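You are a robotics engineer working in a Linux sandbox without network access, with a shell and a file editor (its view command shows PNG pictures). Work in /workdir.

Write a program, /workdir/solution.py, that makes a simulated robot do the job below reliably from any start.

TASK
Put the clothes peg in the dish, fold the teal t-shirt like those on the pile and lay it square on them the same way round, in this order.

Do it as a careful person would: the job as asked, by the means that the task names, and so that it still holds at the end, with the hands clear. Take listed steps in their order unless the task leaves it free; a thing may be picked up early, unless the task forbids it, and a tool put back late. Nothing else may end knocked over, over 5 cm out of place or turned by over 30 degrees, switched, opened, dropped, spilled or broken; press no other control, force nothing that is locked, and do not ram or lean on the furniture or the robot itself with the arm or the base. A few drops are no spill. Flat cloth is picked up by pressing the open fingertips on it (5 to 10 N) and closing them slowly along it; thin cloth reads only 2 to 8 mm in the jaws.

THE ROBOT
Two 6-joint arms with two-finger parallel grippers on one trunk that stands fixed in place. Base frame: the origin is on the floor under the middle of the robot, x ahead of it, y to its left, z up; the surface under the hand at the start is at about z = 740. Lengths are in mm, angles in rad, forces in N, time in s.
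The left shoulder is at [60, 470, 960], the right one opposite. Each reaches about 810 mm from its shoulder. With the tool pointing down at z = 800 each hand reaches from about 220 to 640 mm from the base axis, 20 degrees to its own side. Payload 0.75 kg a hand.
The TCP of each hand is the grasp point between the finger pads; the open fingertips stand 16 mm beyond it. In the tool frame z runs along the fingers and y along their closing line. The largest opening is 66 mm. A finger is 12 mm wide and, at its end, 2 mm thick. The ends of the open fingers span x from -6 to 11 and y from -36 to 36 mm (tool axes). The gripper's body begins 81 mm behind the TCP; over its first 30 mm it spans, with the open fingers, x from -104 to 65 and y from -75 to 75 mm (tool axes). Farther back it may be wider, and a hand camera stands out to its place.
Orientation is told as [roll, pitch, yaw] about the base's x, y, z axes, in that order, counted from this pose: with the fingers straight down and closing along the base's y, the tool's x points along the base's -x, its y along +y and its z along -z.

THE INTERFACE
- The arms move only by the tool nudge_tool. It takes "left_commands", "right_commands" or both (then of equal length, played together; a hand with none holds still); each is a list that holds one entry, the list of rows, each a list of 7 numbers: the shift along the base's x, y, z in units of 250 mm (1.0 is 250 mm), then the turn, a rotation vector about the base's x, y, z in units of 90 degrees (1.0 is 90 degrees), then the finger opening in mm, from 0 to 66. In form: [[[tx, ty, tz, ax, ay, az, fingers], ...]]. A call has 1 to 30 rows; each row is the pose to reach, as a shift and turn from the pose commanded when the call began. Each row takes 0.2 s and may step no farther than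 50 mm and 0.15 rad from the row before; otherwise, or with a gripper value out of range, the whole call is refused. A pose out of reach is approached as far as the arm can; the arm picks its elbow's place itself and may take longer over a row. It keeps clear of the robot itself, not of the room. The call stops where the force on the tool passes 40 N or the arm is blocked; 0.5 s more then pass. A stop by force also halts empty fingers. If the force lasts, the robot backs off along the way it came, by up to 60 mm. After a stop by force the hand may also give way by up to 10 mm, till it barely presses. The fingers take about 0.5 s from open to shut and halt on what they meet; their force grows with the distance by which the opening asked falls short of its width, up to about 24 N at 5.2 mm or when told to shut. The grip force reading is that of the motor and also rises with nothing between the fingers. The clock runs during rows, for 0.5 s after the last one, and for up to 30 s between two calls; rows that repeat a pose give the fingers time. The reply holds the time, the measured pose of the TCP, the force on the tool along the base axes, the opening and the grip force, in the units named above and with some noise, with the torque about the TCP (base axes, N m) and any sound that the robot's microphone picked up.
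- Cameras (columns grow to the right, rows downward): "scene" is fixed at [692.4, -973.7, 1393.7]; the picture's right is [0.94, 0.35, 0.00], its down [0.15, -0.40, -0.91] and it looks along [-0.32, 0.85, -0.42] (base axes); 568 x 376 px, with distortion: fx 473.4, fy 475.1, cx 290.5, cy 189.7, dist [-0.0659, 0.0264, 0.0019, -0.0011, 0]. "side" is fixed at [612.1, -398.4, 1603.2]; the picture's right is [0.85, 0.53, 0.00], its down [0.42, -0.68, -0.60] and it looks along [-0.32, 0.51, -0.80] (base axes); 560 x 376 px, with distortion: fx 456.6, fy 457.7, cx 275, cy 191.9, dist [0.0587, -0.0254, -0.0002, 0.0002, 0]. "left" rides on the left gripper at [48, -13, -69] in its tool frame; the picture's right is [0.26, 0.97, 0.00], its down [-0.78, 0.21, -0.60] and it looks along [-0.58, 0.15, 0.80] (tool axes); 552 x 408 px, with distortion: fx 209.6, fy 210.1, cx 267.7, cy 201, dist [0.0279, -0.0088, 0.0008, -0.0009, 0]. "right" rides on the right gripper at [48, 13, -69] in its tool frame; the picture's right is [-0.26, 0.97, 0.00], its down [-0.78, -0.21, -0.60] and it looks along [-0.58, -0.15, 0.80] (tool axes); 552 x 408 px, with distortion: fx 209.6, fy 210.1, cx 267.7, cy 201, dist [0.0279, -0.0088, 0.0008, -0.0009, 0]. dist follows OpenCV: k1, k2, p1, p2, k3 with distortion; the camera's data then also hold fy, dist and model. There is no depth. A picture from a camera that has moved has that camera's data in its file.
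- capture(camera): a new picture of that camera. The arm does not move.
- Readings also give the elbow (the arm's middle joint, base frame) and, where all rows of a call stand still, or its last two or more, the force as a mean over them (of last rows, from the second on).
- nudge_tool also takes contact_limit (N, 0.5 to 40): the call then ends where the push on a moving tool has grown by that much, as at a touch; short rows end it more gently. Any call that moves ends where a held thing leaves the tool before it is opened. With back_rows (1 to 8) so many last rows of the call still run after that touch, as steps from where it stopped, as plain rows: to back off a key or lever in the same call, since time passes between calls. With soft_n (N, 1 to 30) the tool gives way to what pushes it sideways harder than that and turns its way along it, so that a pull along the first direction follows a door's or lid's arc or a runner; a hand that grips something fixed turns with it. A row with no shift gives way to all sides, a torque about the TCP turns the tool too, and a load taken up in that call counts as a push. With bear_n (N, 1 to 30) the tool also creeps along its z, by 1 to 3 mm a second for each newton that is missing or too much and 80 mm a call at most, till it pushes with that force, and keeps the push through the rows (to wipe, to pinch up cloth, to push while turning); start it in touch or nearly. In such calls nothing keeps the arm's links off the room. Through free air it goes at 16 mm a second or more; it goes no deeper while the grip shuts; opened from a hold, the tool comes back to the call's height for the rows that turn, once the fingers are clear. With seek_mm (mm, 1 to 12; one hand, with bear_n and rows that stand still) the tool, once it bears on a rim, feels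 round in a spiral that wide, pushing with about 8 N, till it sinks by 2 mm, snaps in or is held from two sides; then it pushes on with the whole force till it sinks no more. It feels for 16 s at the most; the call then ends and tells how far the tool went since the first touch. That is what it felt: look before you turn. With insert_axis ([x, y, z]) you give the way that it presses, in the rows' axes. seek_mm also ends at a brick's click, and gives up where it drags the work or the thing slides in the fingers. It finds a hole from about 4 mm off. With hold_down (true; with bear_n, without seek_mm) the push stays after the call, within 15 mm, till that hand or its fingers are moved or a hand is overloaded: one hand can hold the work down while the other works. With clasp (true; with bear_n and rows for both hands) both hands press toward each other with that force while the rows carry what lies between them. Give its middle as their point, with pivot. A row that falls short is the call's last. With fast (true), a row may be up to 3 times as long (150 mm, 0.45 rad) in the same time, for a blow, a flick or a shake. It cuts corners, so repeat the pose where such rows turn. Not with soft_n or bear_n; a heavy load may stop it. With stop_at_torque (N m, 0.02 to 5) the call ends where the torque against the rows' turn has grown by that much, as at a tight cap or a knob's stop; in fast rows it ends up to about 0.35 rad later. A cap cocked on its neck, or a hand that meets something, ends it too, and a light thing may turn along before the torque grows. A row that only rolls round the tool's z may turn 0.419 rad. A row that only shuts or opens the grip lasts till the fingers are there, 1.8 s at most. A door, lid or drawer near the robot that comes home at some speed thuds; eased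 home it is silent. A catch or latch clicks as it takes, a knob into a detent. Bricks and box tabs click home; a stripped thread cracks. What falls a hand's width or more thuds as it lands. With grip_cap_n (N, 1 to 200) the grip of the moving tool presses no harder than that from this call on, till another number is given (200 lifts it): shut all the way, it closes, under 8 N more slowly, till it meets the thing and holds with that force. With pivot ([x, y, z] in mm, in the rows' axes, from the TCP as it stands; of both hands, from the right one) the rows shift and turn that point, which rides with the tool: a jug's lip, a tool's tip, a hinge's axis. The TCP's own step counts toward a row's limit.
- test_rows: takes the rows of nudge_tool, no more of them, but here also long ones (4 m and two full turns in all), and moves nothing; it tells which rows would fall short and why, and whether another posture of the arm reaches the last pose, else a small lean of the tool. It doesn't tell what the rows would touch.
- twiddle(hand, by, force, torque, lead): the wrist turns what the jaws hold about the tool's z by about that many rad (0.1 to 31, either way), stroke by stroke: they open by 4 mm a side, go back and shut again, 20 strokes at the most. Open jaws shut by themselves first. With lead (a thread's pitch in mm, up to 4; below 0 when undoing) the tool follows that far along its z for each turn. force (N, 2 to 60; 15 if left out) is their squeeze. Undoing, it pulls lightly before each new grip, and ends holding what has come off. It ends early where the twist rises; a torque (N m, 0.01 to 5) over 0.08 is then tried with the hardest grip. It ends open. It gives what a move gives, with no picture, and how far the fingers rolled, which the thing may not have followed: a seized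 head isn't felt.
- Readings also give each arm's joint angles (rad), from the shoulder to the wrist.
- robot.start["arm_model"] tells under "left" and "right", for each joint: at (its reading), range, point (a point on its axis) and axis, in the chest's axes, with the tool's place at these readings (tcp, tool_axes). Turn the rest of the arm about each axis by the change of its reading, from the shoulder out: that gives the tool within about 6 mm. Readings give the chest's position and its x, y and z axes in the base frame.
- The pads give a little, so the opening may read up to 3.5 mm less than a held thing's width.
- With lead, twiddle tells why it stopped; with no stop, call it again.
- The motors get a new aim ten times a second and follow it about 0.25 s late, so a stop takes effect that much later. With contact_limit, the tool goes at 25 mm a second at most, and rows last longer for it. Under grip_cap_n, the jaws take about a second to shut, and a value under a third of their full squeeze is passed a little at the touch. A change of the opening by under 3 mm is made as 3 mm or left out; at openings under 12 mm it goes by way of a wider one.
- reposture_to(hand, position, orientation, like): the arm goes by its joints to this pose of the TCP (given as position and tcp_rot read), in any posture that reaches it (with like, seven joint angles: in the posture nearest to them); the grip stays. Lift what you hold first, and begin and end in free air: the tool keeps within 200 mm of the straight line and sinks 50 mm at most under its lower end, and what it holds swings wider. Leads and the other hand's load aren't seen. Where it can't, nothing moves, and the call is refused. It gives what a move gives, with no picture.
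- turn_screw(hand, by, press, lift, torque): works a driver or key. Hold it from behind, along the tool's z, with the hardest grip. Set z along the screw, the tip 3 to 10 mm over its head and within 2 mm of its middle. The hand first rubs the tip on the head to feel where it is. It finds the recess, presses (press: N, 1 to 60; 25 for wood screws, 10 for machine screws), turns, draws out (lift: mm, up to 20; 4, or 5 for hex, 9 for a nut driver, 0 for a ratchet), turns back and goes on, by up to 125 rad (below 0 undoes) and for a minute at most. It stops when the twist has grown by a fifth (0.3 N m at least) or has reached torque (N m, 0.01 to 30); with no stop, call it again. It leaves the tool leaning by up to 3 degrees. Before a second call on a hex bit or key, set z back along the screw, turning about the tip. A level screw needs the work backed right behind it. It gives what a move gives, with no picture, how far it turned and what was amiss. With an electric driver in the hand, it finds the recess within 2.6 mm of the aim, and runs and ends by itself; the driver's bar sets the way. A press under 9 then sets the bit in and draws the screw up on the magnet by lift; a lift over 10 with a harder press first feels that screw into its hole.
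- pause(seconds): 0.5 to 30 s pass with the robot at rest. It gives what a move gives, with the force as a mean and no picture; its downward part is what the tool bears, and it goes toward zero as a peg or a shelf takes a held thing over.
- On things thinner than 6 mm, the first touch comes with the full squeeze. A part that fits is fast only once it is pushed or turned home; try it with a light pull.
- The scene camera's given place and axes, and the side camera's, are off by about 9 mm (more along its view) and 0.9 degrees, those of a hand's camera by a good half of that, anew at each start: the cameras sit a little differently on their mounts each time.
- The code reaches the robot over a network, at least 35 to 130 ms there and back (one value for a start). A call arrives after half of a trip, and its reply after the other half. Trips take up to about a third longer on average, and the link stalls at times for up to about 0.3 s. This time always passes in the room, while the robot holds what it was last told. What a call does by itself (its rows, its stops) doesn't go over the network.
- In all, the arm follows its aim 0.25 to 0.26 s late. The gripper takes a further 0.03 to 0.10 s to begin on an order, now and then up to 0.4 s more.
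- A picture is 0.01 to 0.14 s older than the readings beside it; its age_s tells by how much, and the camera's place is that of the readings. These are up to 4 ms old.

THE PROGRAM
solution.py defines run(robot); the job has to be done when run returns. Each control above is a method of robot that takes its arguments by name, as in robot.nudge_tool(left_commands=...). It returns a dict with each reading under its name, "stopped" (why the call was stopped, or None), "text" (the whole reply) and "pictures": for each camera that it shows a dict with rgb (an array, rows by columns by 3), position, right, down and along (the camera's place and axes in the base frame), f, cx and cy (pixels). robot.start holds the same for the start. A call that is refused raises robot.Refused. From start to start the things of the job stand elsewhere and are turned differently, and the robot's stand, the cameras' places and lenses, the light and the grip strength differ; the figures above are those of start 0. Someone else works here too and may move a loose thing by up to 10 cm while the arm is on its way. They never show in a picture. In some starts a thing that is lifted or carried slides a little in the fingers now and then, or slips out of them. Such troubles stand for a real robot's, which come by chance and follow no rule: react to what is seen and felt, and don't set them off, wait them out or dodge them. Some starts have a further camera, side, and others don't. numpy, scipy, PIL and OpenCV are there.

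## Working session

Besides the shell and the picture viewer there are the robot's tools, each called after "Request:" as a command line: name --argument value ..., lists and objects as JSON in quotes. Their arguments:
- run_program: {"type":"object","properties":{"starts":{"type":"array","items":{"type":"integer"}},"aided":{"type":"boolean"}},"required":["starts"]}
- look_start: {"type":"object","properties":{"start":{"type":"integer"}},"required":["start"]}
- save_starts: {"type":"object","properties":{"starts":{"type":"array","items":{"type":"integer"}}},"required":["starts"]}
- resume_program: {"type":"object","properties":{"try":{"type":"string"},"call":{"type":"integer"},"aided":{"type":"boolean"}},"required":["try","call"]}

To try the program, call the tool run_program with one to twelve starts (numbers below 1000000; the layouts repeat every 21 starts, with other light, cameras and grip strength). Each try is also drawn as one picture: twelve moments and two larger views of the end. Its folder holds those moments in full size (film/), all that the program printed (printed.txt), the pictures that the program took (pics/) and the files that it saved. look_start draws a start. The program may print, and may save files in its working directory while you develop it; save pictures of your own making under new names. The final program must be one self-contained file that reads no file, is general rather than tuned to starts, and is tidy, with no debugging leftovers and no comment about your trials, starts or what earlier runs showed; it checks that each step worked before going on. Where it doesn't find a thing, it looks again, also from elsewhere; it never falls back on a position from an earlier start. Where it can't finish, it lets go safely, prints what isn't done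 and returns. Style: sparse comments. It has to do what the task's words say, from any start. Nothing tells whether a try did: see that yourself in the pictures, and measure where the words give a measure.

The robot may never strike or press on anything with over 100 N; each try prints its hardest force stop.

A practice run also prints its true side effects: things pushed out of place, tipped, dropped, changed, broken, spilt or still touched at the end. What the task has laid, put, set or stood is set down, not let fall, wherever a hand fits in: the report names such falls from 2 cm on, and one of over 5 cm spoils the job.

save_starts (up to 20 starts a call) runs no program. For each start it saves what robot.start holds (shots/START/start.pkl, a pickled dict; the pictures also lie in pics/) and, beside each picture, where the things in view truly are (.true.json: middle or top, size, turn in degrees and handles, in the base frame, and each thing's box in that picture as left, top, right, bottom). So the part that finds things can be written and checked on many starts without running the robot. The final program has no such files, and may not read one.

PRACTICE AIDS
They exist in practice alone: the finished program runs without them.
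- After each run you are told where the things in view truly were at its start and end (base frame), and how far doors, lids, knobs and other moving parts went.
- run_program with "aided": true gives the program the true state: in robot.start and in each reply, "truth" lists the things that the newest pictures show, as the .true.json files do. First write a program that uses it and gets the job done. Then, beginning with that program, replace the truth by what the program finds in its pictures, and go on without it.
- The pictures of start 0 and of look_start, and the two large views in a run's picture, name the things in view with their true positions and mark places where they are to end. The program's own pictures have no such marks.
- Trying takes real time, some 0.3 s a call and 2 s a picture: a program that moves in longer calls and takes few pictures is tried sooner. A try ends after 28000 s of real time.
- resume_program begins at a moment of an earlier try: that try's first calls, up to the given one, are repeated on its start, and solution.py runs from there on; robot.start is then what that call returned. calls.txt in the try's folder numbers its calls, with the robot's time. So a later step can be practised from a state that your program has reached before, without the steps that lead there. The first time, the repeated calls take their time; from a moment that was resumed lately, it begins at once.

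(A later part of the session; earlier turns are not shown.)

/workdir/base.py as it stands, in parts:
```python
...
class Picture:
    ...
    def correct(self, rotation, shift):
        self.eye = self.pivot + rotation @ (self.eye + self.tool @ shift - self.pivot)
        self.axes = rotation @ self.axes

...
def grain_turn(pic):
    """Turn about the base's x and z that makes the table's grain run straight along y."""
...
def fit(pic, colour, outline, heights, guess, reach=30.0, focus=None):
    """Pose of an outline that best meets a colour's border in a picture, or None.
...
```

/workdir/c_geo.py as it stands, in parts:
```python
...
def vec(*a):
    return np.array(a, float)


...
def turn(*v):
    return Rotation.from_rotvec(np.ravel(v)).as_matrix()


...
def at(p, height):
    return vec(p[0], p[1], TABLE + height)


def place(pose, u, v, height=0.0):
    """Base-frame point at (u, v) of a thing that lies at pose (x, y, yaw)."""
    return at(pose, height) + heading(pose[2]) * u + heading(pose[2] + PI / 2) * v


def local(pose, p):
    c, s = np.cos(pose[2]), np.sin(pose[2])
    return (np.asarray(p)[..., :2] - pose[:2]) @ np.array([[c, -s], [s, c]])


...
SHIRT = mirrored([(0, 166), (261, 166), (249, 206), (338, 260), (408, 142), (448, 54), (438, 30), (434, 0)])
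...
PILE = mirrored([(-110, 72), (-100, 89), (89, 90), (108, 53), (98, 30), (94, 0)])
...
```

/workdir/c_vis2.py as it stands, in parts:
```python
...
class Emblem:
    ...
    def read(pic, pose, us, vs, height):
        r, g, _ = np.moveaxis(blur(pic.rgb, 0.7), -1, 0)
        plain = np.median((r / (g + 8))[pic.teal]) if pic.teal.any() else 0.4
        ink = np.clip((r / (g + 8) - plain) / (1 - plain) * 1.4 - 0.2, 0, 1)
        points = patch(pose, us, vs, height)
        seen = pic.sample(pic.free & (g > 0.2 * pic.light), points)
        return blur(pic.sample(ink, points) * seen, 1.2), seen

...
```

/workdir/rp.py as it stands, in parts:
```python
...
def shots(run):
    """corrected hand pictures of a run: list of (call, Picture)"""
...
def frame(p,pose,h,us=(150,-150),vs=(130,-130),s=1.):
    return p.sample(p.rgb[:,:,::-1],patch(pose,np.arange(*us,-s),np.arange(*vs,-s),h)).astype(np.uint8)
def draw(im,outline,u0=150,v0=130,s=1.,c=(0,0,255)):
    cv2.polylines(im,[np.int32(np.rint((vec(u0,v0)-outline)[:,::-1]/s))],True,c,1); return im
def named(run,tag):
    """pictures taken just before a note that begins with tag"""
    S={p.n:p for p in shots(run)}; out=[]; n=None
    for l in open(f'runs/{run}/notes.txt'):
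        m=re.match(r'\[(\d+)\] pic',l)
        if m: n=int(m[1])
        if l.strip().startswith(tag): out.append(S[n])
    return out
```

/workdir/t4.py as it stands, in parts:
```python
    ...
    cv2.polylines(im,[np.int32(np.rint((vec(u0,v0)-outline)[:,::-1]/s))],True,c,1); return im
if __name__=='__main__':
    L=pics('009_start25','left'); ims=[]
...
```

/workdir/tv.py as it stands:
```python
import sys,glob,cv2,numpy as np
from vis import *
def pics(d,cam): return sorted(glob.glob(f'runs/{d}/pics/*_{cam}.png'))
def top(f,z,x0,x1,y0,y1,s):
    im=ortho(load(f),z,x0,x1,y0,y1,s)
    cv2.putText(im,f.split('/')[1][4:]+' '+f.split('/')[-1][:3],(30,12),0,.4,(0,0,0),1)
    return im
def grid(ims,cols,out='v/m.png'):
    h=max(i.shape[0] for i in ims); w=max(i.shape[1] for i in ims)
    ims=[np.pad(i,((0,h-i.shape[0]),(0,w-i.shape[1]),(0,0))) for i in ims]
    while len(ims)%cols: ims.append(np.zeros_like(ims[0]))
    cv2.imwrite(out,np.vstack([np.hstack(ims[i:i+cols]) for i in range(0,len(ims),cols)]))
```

```bash
cd /workdir && cat > look1.py <<'E'
import sys
from rp import *
def pile_pics(r):
    S={p.n:p for p in shots(r)}; L=open(f'runs/{r}/notes.txt').read().split('\n'); n=None; last=None; out={}
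    for l in L:
        m=re.match(r'\[(\d+)\] pic',l)
        if m: n=int(m[1])
        if l.startswith('    pile') and l.split()[-1]!='None': last=(S[n],vec(*eval(l.split()[-1])))
        m=re.match(r'    C (laid|end)',l)
        if m: out[m[1]]=last
    return out
if __name__=='__main__':
    ims=[];b=[]
    for r in sys.argv[1:]:
        p=named(r,'strip'); 
        ims.append(frame(p[-1],vec(438,28,.2),4,(250,-250),(150,-150),1.55) if p else np.zeros((9,9,3),np.uint8))
        P=pile_pics(r)
        if 'laid' in P:
            im=frame(*P['laid'],55,(150,-150),(150,-150),.78); cv2.putText(im,r,(5,15),0,.5,(255,255,255),1); b.append(im)
    grid(ims,8,'v/a.png'); grid(b,4,'v/b.png')
    A,B=cv2.imread('v/a.png'),cv2.imread('v/b.png'); w=max(A.shape[1],B.shape[1])
    cv2.imwrite('v/m.png',np.vstack([np.pad(i,((0,0),(0,w-i.shape[1]),(0,0))) for i in (A,B)]))
E
for k in 43 65 24 26 27 29 33 36; do echo == $k; grep -E "edge|C (pushed|laid)|rror|stopped|NOT|OUT|^    pinched.*\[.(left|right)|rouble" runs/017_start$k/notes.txt | sed -E 's/C pushed \[\[.*\]\] [0-9]+ \[[0-9,.]*\]/pushed/' | cut -c1-190; done; rm -f v/m.png; python3 look1.py 017_start{43,65,24,26,27,29,33,36}
```

```text
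== 43
    edges [[87,83,82,83,nan],[105,104,100,99,98]]
    edge 87
    pushed [[290,242,-4.0],[292,244,-6.0]]
    C laid [[114,45,57],[93,-57,51],[39,-11,56],[32,-53,64],[103,12,54]] 819 [66,66] [[290,242,-4.0],[292,244,-6.0]]
    edge 84
    pushed [[302,438,4.0],[307,438,3.0]]
== 65
    edges [[nan,84,81,79,nan],[103,100,100,99,100]]
    edge 89
    pushed [[352,252,-4.0],[352,269,-5.0]]
    C laid [[120,56,49],[115,-26,55],[44,23,48],[94,24,47],[102,-2.7,55]] 819 [66,66] [[352,252,-3.0],[352,269,-5.0]]
    edge 81
    pushed [[369,536,0.00],[370,534,1.00]]
== 24
[4] press<pick_peg t=6 |r 237,-124,739 lag=1,-0,-11 F=-0,1,3 gap=40.3 right hand OUT: row 3 (row 3: the arm would meet the robot's body; short by 3.0 mm and 0.0 rad)
[5] press<pick_peg t=6 |r 237,-124,738 lag=1,-0,-11 F=0,0,5 gap=40.3 right hand OUT: row 1 (row 1: the arm would meet the robot's body; short by 5.0 mm and 0.0 rad)
[44] pinch<take_cloth t=66 |l 591,224,742 lag=0,0,0 F=1,-1,4 gap=7.4 |r 252,26,738 lag=0,0,0 F=-0,-4,2 gap=6.4 stopped in row 8 (right hand): the held thing left the tool; the commanded pose
    edges [[89,89,90,91,nan],[103,102,100,97,97]]
    edge 84
    pushed [[295,239,-2.0],[294,239,-4.0]]
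    C laid [[90,-3.9,47],[40,-82,53],[53,16,59],[52,-39,53],[130,12,45]] 823 [66,66] [[295,239,-2.0],[294,239,-4.0]]
    edge 95
    pushed [[288,539,0.00],[288,537,0.00]]
== 26
    edges [[94,94,91,88,nan],[86,89,92,95,98]]
    edge 92
    pushed [[349,252,-1.00],[349,256,-4.0]]
    C laid [[101,46,47],[93,-63,46],[50,-33,48],[50,-19,51],[107,-3.1,43]] 820 [66,66] [[349,252,-1.00],[349,256,-4.0]]
    edge 59
    pushed [[357,430,2.0],[358,423,-1.00]]
== 27
    edges [[nan,86,88,89,nan],[104,nan,nan,93,91]]
    edge 86
    pushed [[344,253,-2.0],[346,256,-4.0]]
    C laid [[109,69,52],[81,-80,46],[39,-34,50],[73,-15,53],[109,-15,43]] 820 [66,66] [[344,253,-2.0],[346,256,-4.0]]
    edge 111
    pushed [[338,433,6.0],[345,430,2.0]]
== 29
    edges [[92,99,102,103,nan],[93,81,79,73,68]]
    edge 94
    pushed [[357,239,-1.00],[356,241,-3.0]]
    C laid [[78,31,54],[100,-60,52],[35,7.6,50],[60,-9.0,58],[100,-27,45]] 817 [66,66] [[357,239,-1.00],[356,241,-3.0]]
    edge 72
    pushed [[366,444,-2.0],[365,439,-2.0]]
== 33
    edges [[102,94,89,85,nan],[86,91,93,93,97]]
    edge 87
    pushed [[291,238,-1.00],[291,245,-6.0]]
    C laid [[113,50,46],[97,-54,47],[43,-21,49],[26,-69,56],[111,-13,47]] 819 [66,66] [[291,238,-1.00],[291,245,-6.0]]
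    edge 89
    pushed [[303,428,5.0],[305,426,2.0]]
== 36
    edges [[90,84,80,76,nan],[95,95,94,89,91]]
    edge 99
[77] follow<push_pile t=131 |l 381,462,758 lag=0,0,0 F=0,-1,2 gap=65.5 stopped in row 3 (left hand): the force on the tool passed its limit at 40 N (the readings are from after the stop); th
    pushed [[348,329,-17],[350,356,-15]]
    edge 115
    pushed [[318,237,-19],[320,263,-16]]
    edge 92
    pushed [[332,262,0.00],[323,266,-12]]
    C laid [[127,54,48],[107,-80,50],[41,46,51],[38,-57,57],[106,12,49]] 824 [66,66] [[332,262,0.00],[323,266,-12]]
    edge 99
    pushed [[319,547,20],[314,544,14]]
```

View /workdir/v/m.png

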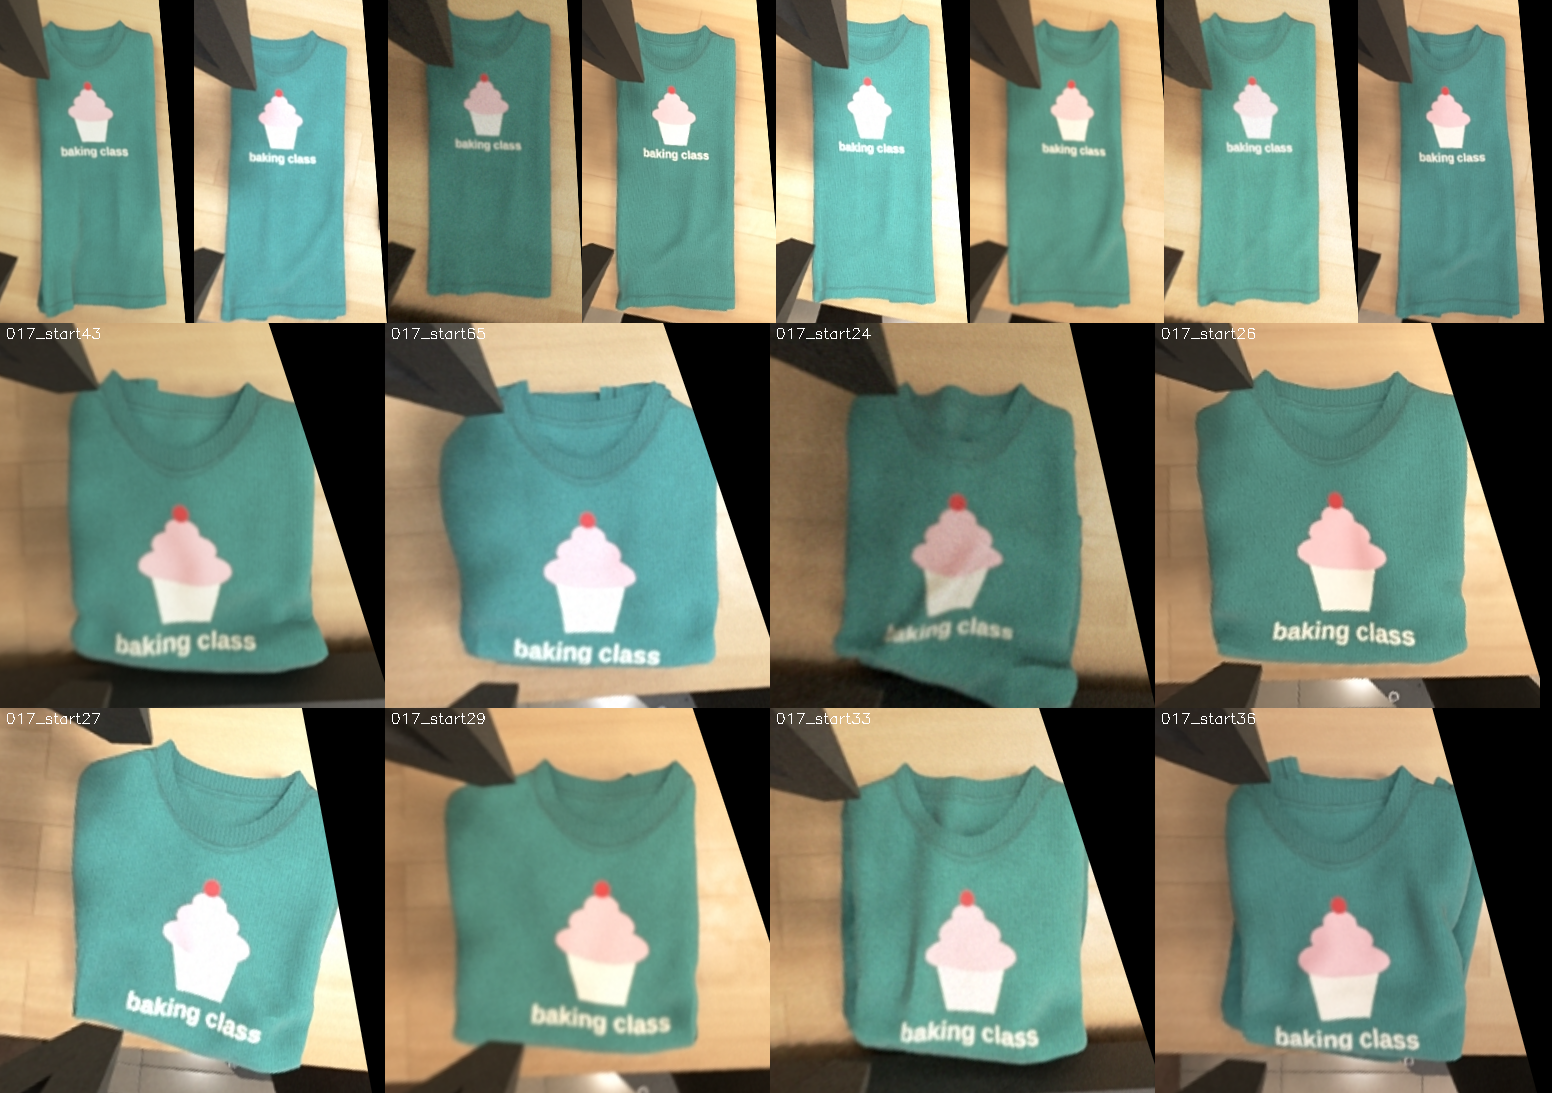

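```bash
cd /workdir && sed -n '/landing left/,/C laid/p' runs/017_start24/notes.txt | grep -v "pic \|look " | cut -c1-190; echo; sed -n '/^\[6[89]\]/,/^\[79\]/p' runs/017_start36/notes.txt | grep -v "pic \|look " | cut -c1-120; for k in 65 43; do echo; grep -A7 -m1 "^    edge " runs/017_start$k/notes.txt | cut -c1-120; done
```

```text
    landing left [303,236,-0.03] [296,247,-0.04] 0.99
[87] sight_landing<fold_onto_pile t=152 |l 400,206,899 lag=-0,-4,-9 F=-5,4,-1 gap=65.9
[88] sight_landing<fold_onto_pile t=154 |r 230,146,857 lag=0,3,1 F=-4,-12,-1 gap=65.6
    landing right [303,236,-0.03] [295,237,-0.03] 0.99
[90] sight_landing<fold_onto_pile t=157 |r 465,-150,889 lag=0,-2,1 F=-8,-5,-1 gap=65.6
[91] plan<take_cloth t=158 |l 416,129,833 lag=-2,-6,-8 F=-5,5,1 gap=65.9
    middle left [427,30,740] 0.14 0.98 88
[93] plan<take_cloth t=160 |r 449,-71,822 lag=2,-2,3 F=-9,-7,1 gap=65.6
    middle right [426,26,740] 0.15 0.97 94
[95] pinch<take_cloth t=161 |l 421,95,773 lag=-3,-1,-11 F=2,-2,2 gap=47.7 |r 436,-42,766 lag=1,-1,-4 F=-4,-4,2 gap=47.7
[96] press<pinch t=162 |l 419,94,747 lag=-2,-1,-13 F=-5,6,9 gap=47.4 |r 437,-41,747 lag=-0,-2,-5 F=-2,-1,2 gap=47.7
[97] press<pinch t=163 |l 421,93,746 lag=-4,1,-16 F=-6,6,12 gap=47.4 |r 438,-39,745 lag=-1,-4,-13 F=-7,-6,10 gap=47.4
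[98] pinch<take_cloth t=173 |l 424,91,746 lag=-6,3,-16 F=-4,4,10 gap=4.8 |r 440,-37,744 lag=-2,-7,-13 F=-2,-2,8 gap=3.8
[99] pinch<take_cloth t=175 |l 417,98,783 lag=1,-4,6 F=1,-1,-4 gap=4.8 |r 432,-43,776 lag=5,0,13 F=4,4,-4 gap=3.2
    pinched left:[421,93,740] [right] [4.8,3.2]
[100] take_cloth<fold_onto_pile t=176 |r 434,-40,757 lag=4,1,-2 F=-6,-6,2 gap=3.2
[101] let_go<take_cloth t=178 |r 432,-39,809 lag=6,-0,16 F=-1,-1,-5 gap=30.1
[102] plan<take_cloth t=179 |r 450,-72,818 lag=0,-1,7 F=10,8,-2 gap=65.9
    middle right [405,42,740] 0.05 0.92 108
[104] pinch<take_cloth t=181 |r 411,-37,769 lag=-2,-3,-7 F=1,1,2 gap=48.3
[105] press<pinch t=182 |r 412,-35,747 lag=-3,-4,-10 F=1,1,5 gap=48.0
[106] press<pinch t=182 |r 413,-34,746 lag=-4,-5,-15 F=-3,-4,12 gap=47.7
[107] pinch<take_cloth t=197 |r 412,-31,745 lag=-3,-8,-15 F=2,0,10 gap=8.6
[108] pinch<take_cloth t=198 |r 404,-40,776 lag=5,1,13 F=2,3,-4 gap=8.3
    pinched left:[421,93,740] right:[413,-34,740] [] [4.8,8.3]
    off left:3.4 right:3.9 63
    SAVED pinched after call 108
[109] fold_onto_pile t=203 |l 477,297,1001 lag=-0,2,-6 F=-7,-1,-1 gap=4.5 |r 473,178,988 lag=-1,-5,7 F=-9,-10,1 gap=8.0
[110] follow<fold_onto_pile t=204 |l 465,297,978 lag=-4,2,-2 F=8,0,-2 gap=4.5 |r 462,178,980 lag=-5,-5,7 F=-10,-11,-0 gap=8.0
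[111] follow<fold_onto_pile t=204 |l 450,297,963 lag=-4,3,-2 F=8,0,-2 gap=4.5 |r 446,179,960 lag=-4,-6,9 F=5,6,0 gap=8.0
[112] follow<fold_onto_pile t=205 |l 416,296,944 lag=-4,5,-3 F=6,0,-2 gap=4.5 |r 409,181,929 lag=-2,-6,23 F=10,12,-3 gap=8.0
[113] follow<fold_onto_pile t=207 |l 371,298,921 lag=-5,5,-7 F=6,0,-2 gap=4.5 |r 365,182,918 lag=-3,-5,20 F=8,11,-4 gap=8.0
[114] follow<fold_onto_pile t=208 |l 327,300,893 lag=-5,5,-9 F=4,-1,-3 gap=4.5 |r 320,182,890 lag=-3,-4,18 F=7,10,-4 gap=8.0
[115] follow<fold_onto_pile t=209 |l 290,304,865 lag=-9,1,-11 F=4,1,-3 gap=4.5 |r 280,184,862 lag=-3,-5,14 F=3,7,-4 gap=8.0
[116] follow<fold_onto_pile t=210 |l 254,306,837 lag=-7,1,-11 F=4,0,-4 gap=4.5 |r 244,182,842 lag=-2,-2,2 F=-4,-10,2 gap=8.0
[117] follow<fold_onto_pile t=211 |l 224,306,814 lag=-5,2,-12 F=4,-2,-3 gap=4.5 |r 215,180,806 lag=0,1,2 F=-4,-12,2 gap=8.0
[118] follow<fold_onto_pile t=212 |l 223,307,810 lag=-7,1,-14 F=2,0,3 gap=4.5 |r 216,180,802 lag=-4,1,-0 F=-2,-9,3 gap=8.0
[119] let_go<fold_onto_pile t=214 |l 215,309,872 lag=1,-1,-6 F=-1,2,-4 gap=29.4 |r 213,180,848 lag=-1,2,24 F=0,-1,-4 gap=30.1
[120] fold_onto_pile t=215 |l 301,441,950 lag=1,1,-10 F=-5,-2,-2 gap=65.9 |r 290,50,935 lag=-2,-8,5 F=4,8,0 gap=65.9
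[121] park<see t=218 |r 333,-320,984 lag=-3,-10,-4 F=6,3,1 gap=65.9
[122] overview<see t=223 |l 335,250,1011 lag=-4,-3,-5 F=-5,3,-2 gap=65.9
    pile [303,236,-0.03] [329,240,-0.00] [333,235,0.05]
    C laid [[90,-3.9,47],[40,-82,53],[53,16,59],[52,-39,53],[130,12,45]] 823 [66,66] [[295,239,-2.0],[294,239,-4.0]]

    edge 99
[69] push_pile<move_pile t=122 |l 369,670,759 lag=-2,4,-3 F=1,0,2 gap=65.5
[70] press<push_pile t=123 |l 371,679,745 lag=-4,-4,-10 F=-2,2,13 gap=65.9
[71] push_pile<move_pile t=124 |l 364,675,748 lag=3,0,4 F=5,3,-5 gap=65.5
[72] follow<push_pile t=125 |l 364,633,756 lag=3,2,-3 F=-4,-3,2 gap=65.5
[73] follow<push_pile t=126 |l 369,618,757 lag=-1,-23,-11 F=-1,13,20 gap=65.9
[74] follow<push_pile t=127 |l 376,582,757 lag=-7,-27,-13 F=2,16,24 gap=65.9
[75] follow<push_pile t=129 |l 378,538,758 lag=-9,-23,-13 F=2,16,24 gap=65.9
[76] follow<push_pile t=130 |l 380,497,758 lag=-11,-21,-13 F=4,15,22 gap=65.9
[77] follow<push_pile t=131 |l 381,462,758 lag=0,0,0 F=0,-1,2 gap=65.5 stopped in row 3 (left hand): the force on the to
[78] push_pile<move_pile t=133 |l 381,490,883 lag=0,2,7 F=1,0,-3 gap=65.5
    C pushed [[-37,-338,2.0],[-1.29,-393,1.00],[244,-142,1.00],[304,-256,4.0],[348,-143,2.0]] 764 [66,66] [[348,329,-17]
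[80] overview<see t=138 |l 400,272,1004 lag=-1,-4,2 F=-5,2,-3 gap=65.5
    pile [371,256,0.00] [347,330,-0.30] [353,326,-0.31]
[82] overview<see t=140 |l 399,329,1000 lag=-4,1,5 F=6,-2,2 gap=65.5
    pile [353,326,-0.31] [347,324,-0.30] [356,323,-0.30]
[86] push_pile<move_pile t=147 |l 391,429,845 lag=-2,1,-5 F=1,-1,2 gap=65.5
    edge 115
[88] push_pile<move_pile t=149 |l 401,459,760 lag=-3,1,-4 F=1,-0,2 gap=65.5
[89] press<push_pile t=150 |l 401,461,741 lag=-3,-2,-6 F=0,0,8 gap=65.5
[90] push_pile<move_pile t=151 |l 397,462,745 lag=1,-2,3 F=5,-1,-4 gap=65.5
[91] follow<push_pile t=152 |l 387,427,747 lag=3,-2,-0 F=-6,-0,2 gap=65.5
[92] follow<push_pile t=153 |l 382,397,745 lag=-2,-7,-1 F=5,4,2 gap=65.5
[93] follow<push_pile t=154 |l 375,363,745 lag=-4,-7,-1 F=4,3,4 gap=65.5
[94] push_pile<move_pile t=156 |l 372,395,882 lag=3,-2,8 F=0,0,-3 gap=65.5
    C pushed [[-27,-242,2.0],[11,-296,1.00],[247,-36,1.00],[311,-149,4.0],[351,-34,2.0]] 764 [66,66] [[318,237,-19],[320
[96] overview<see t=161 |l 401,271,1003 lag=-1,-3,3 F=-4,4,-1 gap=65.5
    pile [371,256,0.00] [317,240,-0.40] [323,234,-0.33]
[98] overview<see t=163 |l 369,240,1001 lag=-4,-3,5 F=6,-3,1 gap=65.5
    pile [323,234,-0.33] [311,240,-0.30] [321,235,-0.33]
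[102] push_pile<move_pile t=166 |l 288,137,840 lag=-3,-8,-0 F=-1,3,1 gap=65.5
    edge 92
[104] push_pile<move_pile t=167 |l 285,125,758 lag=-3,-4,-2 F=0,-1,2 gap=65.5
[105] press<push_pile t=168 |l 286,125,740 lag=-3,-4,-3 F=-1,0,7 gap=65.5
[106] push_pile<move_pile t=169 |l 284,128,740 lag=-1,-7,6 F=1,-2,-1 gap=65.5
[107] follow<push_pile t=170 |l 308,137,746 lag=4,-4,3 F=-3,4,1 gap=65.5
[108] follow<push_pile t=171 |l 338,149,745 lag=4,-4,2 F=-5,4,2 gap=65.5
[109] follow<push_pile t=172 |l 368,158,743 lag=3,-2,3 F=-5,6,2 gap=65.5
[110] push_pile<move_pile t=174 |l 369,136,876 lag=-1,-8,14 F=-0,-0,-3 gap=65.5
    C pushed [[-118,-245,2.0],[-100,-308,1.00],[208,-140,1.00],[232,-267,4.0],[307,-171,2.0]] 764 [66,66] [[332,262,0.00
[112] overview<see t=175 |l 402,270,995 lag=-3,-2,10 F=6,-3,1 gap=65.5
    pile [371,256,0.00] [329,264,-0.00] [339,261,-0.01]
[114] sight_landing<fold_onto_pile t=181 |l 271,351,859 lag=-2,-0,-1 F=6,-2,-3 gap=65.5
    landing left [339,261,-0.01] [343,253,0.02] 0.98
[116] sight_landing<fold_onto_pile t=183 |l 381,212,887 lag=2,-6,3 F=-5,3,0 gap=65.5
[117] sight_landing<fold_onto_pile t=186 |r 268,166,856 lag=-1,5,2 F=-6,-14,0 gap=65.9
    landing right [339,261,-0.01] [334,256,0.01] 0.98
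[119] sight_landing<fold_onto_pile t=189 |r 468,-148,879 lag=2,5,11 F=-2,-2,-4 gap=65.9
[120] plan<take_cloth t=190 |l 401,134,819 lag=2,-5,6 F=-4,3,2 gap=65.5
    middle left [453,21,740] 0.23 0.95 84
[122] plan<take_cloth t=192 |r 448,-69,827 lag=3,4,-2 F=-8,-6,0 gap=65.9
    middle right [438,18,740] 0.29 0.92 78
[124] pinch<take_cloth t=194 |l 442,86,756 lag=-3,-7,6 F=-2,2,3 gap=47.9 |r 453,-38,767 lag=1,4,-5 F=1,2,2 gap=47.9
[125] press<pinch t=195 |l 443,85,751 lag=-4,-5,0 F=-4,3,7 gap=47.9 |r 452,-39,746 lag=2,5,-6 F=1,0,3 gap=47.9
[126] press<pinch t=196 |l 444,83,750 lag=-5,-4,-4 F=-5,5,11 gap=47.9 |r 453,-37,743 lag=1,3,-12 F=-4,-4,10 gap=47.5
[127] pinch<take_cloth t=210 |l 445,80,751 lag=-6,-0,-5 F=2,-2,7 gap=6.1 |r 452,-34,741 lag=1,1,-11 F=-4,-4,6 gap=4.3
[128] pinch<take_cloth t=212 |l 435,87,772 lag=4,-8,17 F=1,-1,-4 gap=6.1 |r 446,-40,775 lag=8,6,14 F=2,2,-5 gap=4.3
    pinched left:[444,83,740] right:[453,-37,740] [] [6.1,4.3]
    off left:5.8 right:-1.52 60
    SAVED pinched after call 128
[129] fold_onto_pile t=217 |l 518,313,990 lag=0,4,5 F=-7,-2,-0 gap=6.1 |r 507,200,983 lag=5,-3,12 F=-6,-14,2 gap=4.0
[130] follow<fold_onto_pile t=219 |l 506,315,973 lag=-2,2,12 F=8,-1,-2 gap=6.1 |r 492,201,957 lag=5,-4,35 F=0,1,-5 gap=4
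[131] follow<fold_onto_pile t=221 |l 490,315,964 lag=-2,2,10 F=8,-1,-1 gap=6.1 |r 478,200,955 lag=5,-4,27 F=6,8,-7 gap=4
[132] follow<fold_onto_pile t=222 |l 457,314,944 lag=-4,2,9 F=8,-0,-3 gap=6.1 |r 444,198,938 lag=3,-2,25 F=7,10,-4 gap=4
[133] follow<fold_onto_pile t=223 |l 410,315,922 lag=-2,1,5 F=6,-1,-3 gap=6.1 |r 403,196,916 lag=-1,-0,22 F=10,14,-4 gap
[134] follow<fold_onto_pile t=225 |l 365,313,891 lag=-2,2,2 F=6,-0,-2 gap=6.1 |r 357,193,886 lag=1,2,22 F=7,12,-5 gap=4.
[135] follow<fold_onto_pile t=226 |l 329,317,860 lag=-5,-2,0 F=5,0,-5 gap=6.1 |r 314,191,860 lag=4,3,18 F=6,11,-5 gap=4.
[136] follow<fold_onto_pile t=227 |l 294,316,830 lag=-5,-2,0 F=4,-0,-3 gap=6.1 |r 279,189,839 lag=3,5,10 F=-4,-7,-0 gap=
[137] follow<fold_onto_pile t=228 |l 266,316,809 lag=-5,-3,-3 F=5,-1,-4 gap=6.1 |r 253,188,813 lag=2,5,3 F=-4,-12,1 gap=
[138] follow<fold_onto_pile t=229 |l 265,317,804 lag=-7,-3,-7 F=2,-0,4 gap=6.1 |r 256,189,806 lag=-3,4,-4 F=2,1,2 gap=4.
[139] let_go<fold_onto_pile t=231 |l 259,318,864 lag=-0,-4,3 F=-0,-0,-4 gap=30.2 |r 253,184,847 lag=-0,9,26 F=0,-1,-4 ga
[140] fold_onto_pile t=232 |l 334,451,939 lag=2,3,1 F=-5,-2,-1 gap=65.9 |r 342,53,930 lag=-1,2,10 F=5,9,1 gap=65.9
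[141] park<see t=235 |r 328,-327,984 lag=2,-3,-4 F=5,3,1 gap=65.9
[142] overview<see t=240 |l 368,276,1002 lag=-1,-5,4 F=-5,2,-3 gap=65.9
    pile [339,261,-0.01] [341,264,-0.00] [347,259,0.01]
    C laid [[127,54,48],[107,-80,50],[41,46,51],[38,-57,57],[106,12,49]] 824 [66,66] [[332,262,0.00],[323,266,-12]]
[145] push_pile<move_pile t=243 |l 350,155,838 lag=-2,-8,2 F=-5,6,1 gap=65.9
    edge 99
[147] push_pile<move_pile t=245 |l 352,135,758 lag=-4,-3,-2 F=2,-1,1 gap=65.9
[148] press<push_pile t=246 |l 351,136,740 lag=-3,-4,-4 F=0,1,9 gap=65.9
[149] push_pile<move_pile t=247 |l 350,138,741 lag=-2,-5,6 F=-1,1,-1 gap=65.9
[150] follow<push_pile t=248 |l 348,173,742 lag=4,-1,9 F=3,-6,-4 gap=65.9
[151] follow<push_pile t=249 |l 352,212,746 lag=3,-1,8 F=3,-6,-2 gap=65.9
[152] follow<push_pile t=250 |l 355,252,747 lag=3,-2,5 F=4,-4,-4 gap=65.9
[153] follow<push_pile t=252 |l 360,289,744 lag=2,1,5 F=4,-4,-4 gap=65.9
[154] follow<push_pile t=253 |l 361,329,744 lag=4,0,5 F=4,-4,-5 gap=65.9
[155] follow<push_pile t=254 |l 366,368,746 lag=1,1,4 F=4,-2,-4 gap=65.9
[156] follow<push_pile t=255 |l 370,406,746 lag=1,3,2 F=4,-3,-4 gap=65.9
[157] follow<push_pile t=257 |l 373,446,744 lag=1,2,2 F=6,-2,-4 gap=65.9
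[158] push_pile<move_pile t=258 |l 373,421,883 lag=1,-5,7 F=0,0,-3 gap=65.9
    C pushed [[127,59,47],[109,-74,52],[41,50,51],[39,-53,56],[106,18,49]] 824 [66,66] [[319,547,20],[314,544,14]]
[160] overview<see t=260 |l 399,560,1003 lag=-0,0,3 F=-5,-2,-2 gap=65.9
    pile [371,548,0.03] [347,534,0.30] [351,540,0.27]
    C end [[127,59,47],[109,-74,52],[41,50,51],[39,-53,56],[106,18,49]] 824 [66,66] [[319,547,20],[314,544,14]]

    edge 89
[71] push_pile<move_pile t=124 |l 350,659,762 lag=0,2,-6 F=1,0,3 gap=66.0
[72] press<push_pile t=125 |l 351,667,743 lag=-1,-7,-11 F=-4,4,14 gap=65.8
[73] push_pile<move_pile t=126 |l 347,659,747 lag=4,1,2 F=3,2,-4 gap=66.0
[74] follow<push_pile t=127 |l 347,617,753 lag=4,1,-4 F=-4,-2,2 gap=66.0
[75] follow<push_pile t=128 |l 350,582,747 lag=2,-7,-4 F=2,6,4 gap=66.0
[76] follow<push_pile t=129 |l 353,541,748 lag=0,-10,-5 F=2,8,8 gap=66.0
[77] follow<push_pile t=131 |l 352,493,747 lag=3,-4,-4 F=5,4,-2 gap=66.0

    edge 87
[55] push_pile<move_pile t=102 |l 311,554,762 lag=-2,2,-6 F=1,-1,3 gap=65.6
[56] press<push_pile t=103 |l 313,561,743 lag=-4,-5,-11 F=-2,5,19 gap=65.6
[57] push_pile<move_pile t=104 |l 308,556,750 lag=1,0,-0 F=4,1,-4 gap=65.6
[58] follow<push_pile t=105 |l 306,512,750 lag=4,2,-4 F=-3,-1,2 gap=65.6
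[59] follow<push_pile t=106 |l 313,473,748 lag=-1,-2,-5 F=0,2,2 gap=65.6
[60] follow<push_pile t=107 |l 314,430,748 lag=-1,-1,-5 F=2,1,0 gap=65.6
[61] follow<push_pile t=108 |l 312,389,747 lag=4,-2,-4 F=-3,3,3 gap=65.6
```

```bash
cd /workdir && cat > st1.py <<'E'
import sys,re,glob
from rp import *
for r in sys.argv[1:]:
    L=open(f'runs/{r}/notes.txt').read().split('\n')
    aims={}; out=[]
    for l in L:
        m=re.match(r'    shirt at (\w+) (\S+) (\S+)',l)
        if m and m[3]!='None': aims[m[1]]=eval(m[3])
        if l.startswith('    pinched') and aims:
            for h,p in re.findall(r'(left|right):(\[.*?\])',l):
                if h in aims:
                    a,y=aims.pop(h); out.append((h[0],np.round(local(vec(*a[:2],y),vec(*eval(p)))).astype(int).tolist()))
            out.append(l.split()[-1])
        if l.startswith('    edges'): out.append(l.split()[1])
    print(r,*out)
print()
for r in sys.argv[1:]:
    S={p.n:p for p in shots(r)}; L=open(f'runs/{r}/notes.txt').read().split('\n'); k=0
    T=re.findall(r'TRUE strip pile \[(\d+),(\d+),(\d+)\] (\S+)','\n'.join(L)); truth=vec(*[float(x) for x in T[-1][:2]],np.radians(float(T[-1][3]))) if T else None
    h=38
    for l in L:
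        m=re.match(r'\[(\d+)\] pic',l)
        if m: n=int(m[1])
        if l.startswith('    pile') and l.split()[-1]!='None': g=vec(*eval(l.split()[-1]))
        if l.startswith('    C '):
            q=eval(l.split()[-1])[-1]; truth=vec(q[0],q[1],np.radians(q[2]))
            if 'laid' in l: h=66
        if l.startswith('    edge ') and truth is not None:
            f=fit(S[n],'teal',PILE,[6,h-8],g)
            print(r,h,'over',dev.fmt((g-truth)*(1,1,57)),'hover',None if f is None else dev.fmt((f-truth)*(1,1,57)),l.split()[-1],end=' | ')
    print()
E
python3 st1.py 017_start{43,65,24,26,27,29,33,36}
```

```text
017_start43 ('l', [0, 0]) ('r', [-4, 0]) [3.0,4.1] ('r', [-3, 1]) [3.0,3.5] [[87,83,82,83,nan],[105,104,100,99,98]]
017_start65 ('l', [0, 1]) ('r', [-2, 0]) [3.4,3.1] ('r', [1, -1]) [3.4,3.4] [[nan,84,81,79,nan],[103,100,100,99,100]]
017_start24 ('l', [0, 1]) ('r', [2, -1]) [3.5,2.9] ('r', [6, 2]) [3.5,3.8] [[89,89,90,91,nan],[103,102,100,97,97]]
017_start26 ('l', [-1, -2]) ('r', [-2, 1]) [3.6,3.6] ('r', [-2, -2]) [3.6,3.4] [[94,94,91,88,nan],[86,89,92,95,98]]
017_start27 ('l', [-1, -2]) ('r', [0, -1]) [4.1,3.7] ('r', [0, 0]) [3.7,3.0] [[nan,86,88,89,nan],[104,nan,nan,93,91]]
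017_start29 ('l', [-2, 1]) ('r', [-3, 0]) [3.1,4.2] ('r', [-6, -2]) [3.1,3.1] [[92,99,102,103,nan],[93,81,79,73,68]]
017_start33 ('l', [0, -3]) ('r', [0, 0]) [3.4,3.4] ('r', [-1, -1]) [3.4,3.1] [[102,94,89,85,nan],[86,91,93,93,97]]
017_start36 ('l', [1, 3]) ('r', [-1, -1]) [3.2,2.9] ('r', [-2, -2]) [3.2,3.2] [[90,84,80,76,nan],[95,95,94,89,91]]

017_start43 66 over [2.0,-6.0,3.7] hover [-1.10,3.7,-3.2] 84 | 
017_start65 66 over [-1.00,-11,1.55] hover [3.6,-5.5,-2.4] 81 | 
017_start24 66 over [39,-4.0,6.8] hover [27,-1.46,-3.3] 95 | 
017_start26 66 over [-4.0,-17,2.8] hover [13,2.8,-5.7] 59 | 
017_start27 66 over [7.0,-3.0,9.7] hover [7.5,-20,-8.5] 111 | 
017_start29 66 over [-4.0,1.00,0.70] hover [6.3,11,-3.4] 72 | 
017_start33 66 over [15,-17,3.1] hover [7.3,-12,2.4] 89 | 
017_start36 38 over [6.0,-33,-2.2] hover [-5.6,-41,-2.9] 115 | 017_start36 38 over [1.00,-28,-2.9] hover [-4.9,-22,-4.6] 92 | 017_start36 66 over [24,-7.0,13] hover [16,-5.3,8.7] 99 | 
```

```bash
cd /workdir && cat > st2.py <<'E'
import sys,re,glob
from rp import *
ims=[]
for r in sys.argv[1:]:
    L=open(f'runs/{r}/notes.txt').read().split('\n')
    l=next(l for l in L if l.startswith('    shirt at left')); a,y=eval(l.split()[-1]); g=vec(*eval([l for l in L if l.startswith('    shirt [')][0].split()[-1]))
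    p=named(r,'shirt at left')[0]
    pose=vec(*place((*a[:2],y),-400,-92)[:2],y)
    im=frame(p,pose,3,(520,270),(290,-110),1.05); draw(im,SHIRT,520,290,1.05); cv2.circle(im,(int((290-92)/1.05),int(120/1.05)),3,(0,255,255),-1)
    cv2.putText(im,r,(5,15),0,.5,(255,255,255),1); ims.append(im)
grid(ims,4)
E
rm -f v/m.png; python3 st2.py 017_start{43,65,24,26,27,29,33,36}
```

```text
Traceback (most recent call last):
  File "/workdir/st2.py", line 6, in <module>
    l=next(l for l in L if l.startswith('    shirt at left')); a,y=eval(l.split()[-1]); g=vec(*eval([l for l in L if l.startswith('    shirt [')][0].split()[-1]))
                                                               ^^^
TypeError: cannot unpack non-iterable NoneType object
```

View /workdir/v/m.png

```text
The path /workdir/v/m.png does not exist. Please provide a valid path.
```

```bash
cd /workdir && grep -c "shirt at.*None" runs/017_*/notes.txt; sed -i "s/l=next(l for l in L if l.startswith('    shirt at left'))/K=[l for l in L if l.startswith('    shirt at left')]; i=next(i for i,l in enumerate(K) if 'None' not in l); l=K[i]/; s/p=named(r,'shirt at left')\[0\]/p=named(r,'shirt at left')[i]/" st2.py; python3 st2.py 017_start{43,65,24,26,27,29,33,36}; grep "shirt at" runs/017_*/notes.txt | grep left | cut -c5-
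```

```text
runs/017_start24/notes.txt:1
runs/017_start26/notes.txt:0
runs/017_start27/notes.txt:0
runs/017_start29/notes.txt:0
runs/017_start33/notes.txt:0
runs/017_start36/notes.txt:1
runs/017_start43/notes.txt:1
runs/017_start65/notes.txt:1
/017_start24/notes.txt:    shirt at left [585,236,740] None
/017_start24/notes.txt:    shirt at left [585,236,740] [[588,227,740],-0.02]
/017_start26/notes.txt:    shirt at left [633,184,740] [[632,187,740],-0.01]
/017_start27/notes.txt:    shirt at left [640,180,740] [[641,177,740],-0.01]
/017_start29/notes.txt:    shirt at left [631,182,740] [[634,192,740],-0.05]
/017_start33/notes.txt:    shirt at left [593,170,740] [[590,169,740],0.01]
/017_start36/notes.txt:    shirt at left [639,281,740] None
/017_start36/notes.txt:    shirt at left [639,281,740] [[639,267,740],0.02]
/017_start43/notes.txt:    shirt at left [588,182,740] None
/017_start43/notes.txt:    shirt at left [588,182,740] [[585,172,740],0.02]
/017_start65/notes.txt:    shirt at left [635,286,740] None
/017_start65/notes.txt:    shirt at left [635,286,740] [[631,277,740],0.02]
```

View /workdir/v/m.png

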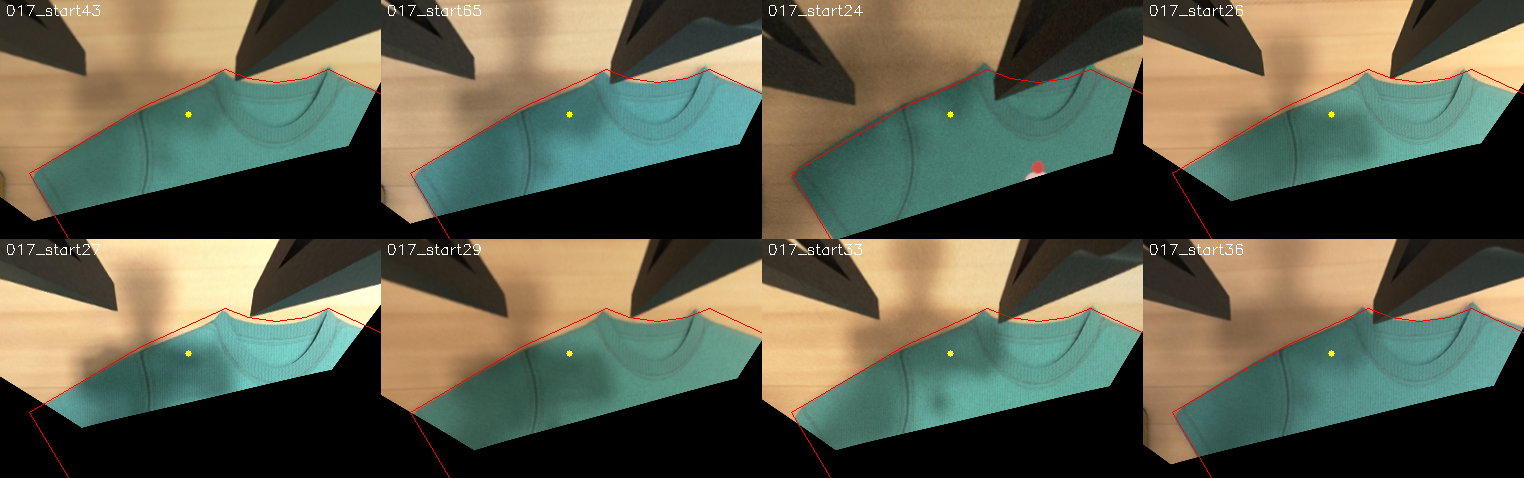

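```bash
cd /workdir && cat > st3.py <<'E'
import sys,re,glob,time
from rp import *
for r in sys.argv[1:]:
    L=open(f'runs/{r}/notes.txt').read().split('\n')
    g=vec(*eval([l for l in L if l.startswith('    shirt [')][0].split()[-1]))
    K=[l for l in L if l.startswith('    shirt at left')]; out=[]
    for l,p in zip(K,named(r,'shirt at left')):
        P=place(g,400,92); a=fit(p,'teal',SHIRT,[3],g,25,(P,220)); t=time.process_time()
        w=grain_turn(p); t=time.process_time()-t
        if w is not None: p.correct(turn(w[0],0,w[1]),np.zeros(3))
        b=fit(p,'teal',SHIRT,[3],g,25,(P,220))
        out.append([None if w is None else np.degrees(w)]+[None if s is None else place(s,400,92)[:2]-P[:2] for s in (a,b)])
    print(r,dev.fmt(out),[l for l in L if 'edges' in l][0].split()[1].split('],')[0])
    o=[]
    for tag in ('shirt at right','landing','middle','edge '):
        for p in named(r,tag):
            w=grain_turn(p); o.append((tag[:2]+p.hand[0],None if w is None else np.degrees(w)))
    print('      ',dev.fmt(o))
E
python3 st3.py 017_start{43,65,24,26,27,29,33,36}
```

```text
017_start43 [[[3.2,-1.19],[-6.0,-13],[-8.8,-1.83]],[[3.3,-0.93],[-3.5,-11],[-5.1,0.63]]] [[87,83,82,83,nan
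       [[shr,[-1.80,-0.10]],[shr,[-3.5,-2.2]],[lal,[1.85,-2.6]],[lar,[-2.0,-0.51]],[mil,[2.3,-1.41]],[mir,[-0.03,0.23]],[mir,[-0.58,-0.08]],[edl,[2.6,-1.71]],[edl,[3.2,-0.64]]]
017_start65 [[[2.5,-2.3],[-6.0,-10],[-8.0,-1.95]],[[2.7,-2.0],[-3.5,-10.0],[-5.6,-0.26]]] [[nan,84,81,79,nan
       [[shr,[1.83,0.85]],[shr,[3.9,0.03]],[lal,[2.8,-2.00]],[lar,[0.76,0.06]],[mil,[1.33,-1.91]],[mir,[-0.21,0.41]],[edl,[3.1,-2.8]],[edl,[0.42,-2.2]]]
017_start24 [[None,[0.85,-12],[0.85,-12]],[[0.01,-0.26],[2.9,-11],[2.9,-11]]] [[89,89,90,91,nan
       [[shr,[-1.15,-0.80]],[shr,[-0.47,-0.32]],[lal,None],[lar,None],[mil,None],[mir,[0.98,0.29]],[mir,[0.69,0.07]],[edl,None],[edl,None]]
017_start26 [[[0.17,-0.97],[-2.4,1.29],[-2.5,1.09]]] [[94,94,91,88,nan
       [[shr,[3.0,-1.80]],[shr,[6.2,-1.32]],[lal,[0.33,-0.60]],[lar,[2.5,-0.95]],[mil,[-0.89,-1.10]],[mir,[6.1,-1.01]],[edl,[0.60,-1.28]],[edl,[-0.75,-0.71]]]
017_start27 [[[1.21,0.92],[-0.18,-4.1],[-0.19,-1.06]]] [[nan,86,88,89,nan
       [[shr,[0.80,0.47]],[shr,[2.2,0.42]],[lal,[0.55,0.13]],[lar,[0.59,0.52]],[mil,[0.84,0.20]],[mir,[-0.56,0.82]],[edl,[3.0,-0.12]],[edl,[2.0,-0.72]]]
017_start29 [[[-3.0,-1.15],[-1.81,9.5],[2.7,4.1]]] [[92,99,102,103,nan
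       [[shr,[-2.7,4.2]],[shr,[-2.8,2.6]],[lal,[-0.64,1.48]],[lar,[-1.77,1.67]],[mil,[-2.0,0.76]],[mir,[-3.9,4.1]],[edl,[-2.4,-0.91]],[edl,[-2.2,-0.76]]]
017_start33 [[[3.0,0.35],[-4.3,-1.92],[-5.9,8.7]]] [[102,94,89,85,nan
       [[shr,[-0.01,2.3]],[shr,[-1.54,-2.5]],[lal,[1.01,-3.0]],[lar,[0.79,1.03]],[mil,[3.4,-1.02]],[mir,[-1.16,1.06]],[edl,[2.6,-0.60]],[edl,[3.5,-0.19]]]
017_start36 [[[3.8,-1.37],[-2.1,-14],[-5.4,-0.29]],[[4.0,-0.86],[0.38,-13],[-2.0,1.52]]] [[90,84,80,76,nan
       [[shr,[-0.31,-1.03]],[shr,[8.6,-0.88]],[lal,[1.89,-3.5]],[lar,[1.34,-0.56]],[mil,[3.4,-2.3]],[mir,[4.4,0.12]],[edl,[3.1,-2.7]],[edl,[4.2,-1.34]],[edl,[2.8,-1.11]],[edl,[3.4,-0.93]]]
```

```bash
cd /workdir && for k in 65 26 29 27; do echo == $k; sed -n '/^    dish/,/^    peg/p' runs/017_start$k/notes.txt | grep -v "pic \|look " | cut -c1-130; done; rm -f v/m.png; python3 -c "
from rp import *
ims=[]
for k in (65,26,29,27):
    r=f'017_start{k}'; p=named(r,'dish')[-1]; ims.append(cv2.resize(p.rgb[:,:,::-1],None,fx=.7,fy=.7))
for k in (65,26,29,27):
    r=f'017_start{k}'; p=named(r,'peg')[-1]; ims.append(cv2.resize(p.rgb[:,:,::-1],None,fx=.7,fy=.7))
grid(ims,4)"
```

```text
== 65
    dish [538,570,-1.94] [544,540,-1.54] None
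[25] see_dish<deliver_peg t=39 |l 626,540,884 lag=3,2,6 F=-13,-2,-1 gap=13.0
    dish [544,540,-1.54] [538,552,-1.54] [538,549,-1.59]
[27] deliver_peg<put_peg_in_dish t=41 |l 537,548,785 lag=1,2,-3 F=1,0,2 gap=13.0
[28] press<set_peg t=42 |l 536,548,748 lag=2,2,-4 F=1,-0,3 gap=13.0
[29] press<set_peg t=43 |l 536,548,745 lag=1,1,-6 F=0,0,5 gap=13.0
[30] set_peg<deliver_peg t=45 |l 537,548,745 lag=0,1,-6 F=-5,-0,7 gap=27.1
[31] set_peg<deliver_peg t=46 |l 530,547,818 lag=8,2,12 F=1,0,-4 gap=27.4
[32] put_peg_in_dish t=52 |l 526,530,824 lag=4,-3,11 F=9,2,-2 gap=64.3
    peg left [530,547,-1.59] [525,536,4.6] 0.75
== 26
    dish [544,462,-1.54] [538,456,-1.54] [537,458,-1.58]
[27] deliver_peg<put_peg_in_dish t=39 |l 536,455,784 lag=1,3,-2 F=1,-0,3 gap=12.7
[28] press<set_peg t=40 |l 537,456,750 lag=1,2,-9 F=-3,0,11 gap=13.0
[29] set_peg<deliver_peg t=42 |l 539,456,750 lag=-1,2,-9 F=0,1,9 gap=27.1
[30] set_peg<deliver_peg t=43 |l 529,455,816 lag=9,3,14 F=-1,1,-4 gap=27.4
[31] put_peg_in_dish t=45 |l 525,475,826 lag=4,-0,9 F=9,1,-3 gap=66.0
    peg left [529,455,-1.58] [527,431,1.57] 0.40
== 29
    dish [532,462,-1.54] [538,468,-1.54] [539,466,-1.57]
[27] deliver_peg<put_peg_in_dish t=39 |l 536,466,787 lag=3,1,-5 F=2,0,2 gap=12.9
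[28] press<set_peg t=40 |l 536,468,748 lag=3,-1,-10 F=-5,0,13 gap=12.9
[29] set_peg<deliver_peg t=42 |l 539,468,748 lag=0,-2,-10 F=-5,-0,10 gap=26.6
[30] set_peg<deliver_peg t=43 |l 530,465,817 lag=9,1,13 F=1,0,-4 gap=26.9
[31] put_peg_in_dish t=45 |l 526,484,827 lag=5,1,8 F=10,1,-2 gap=66.1
    peg left [530,465,-1.57] [530,449,1.62] 0.29
== 27
    dish [544,462,-1.54] [544,462,-1.54] [545,459,-1.58]
[26] deliver_peg<put_peg_in_dish t=37 |l 544,457,786 lag=1,2,-4 F=1,-1,2 gap=12.9
[27] press<set_peg t=38 |l 544,457,749 lag=1,2,-7 F=-1,0,7 gap=12.9
[28] set_peg<deliver_peg t=40 |l 544,457,750 lag=1,1,-7 F=0,0,0 gap=26.6
[29] set_peg<deliver_peg t=41 |l 536,455,816 lag=9,3,14 F=-1,0,-4 gap=26.6
[30] put_peg_in_dish t=43 |l 533,475,827 lag=3,1,8 F=9,0,-2 gap=65.9
    peg left [536,455,-1.58] [546,432,1.49] 0.27
```

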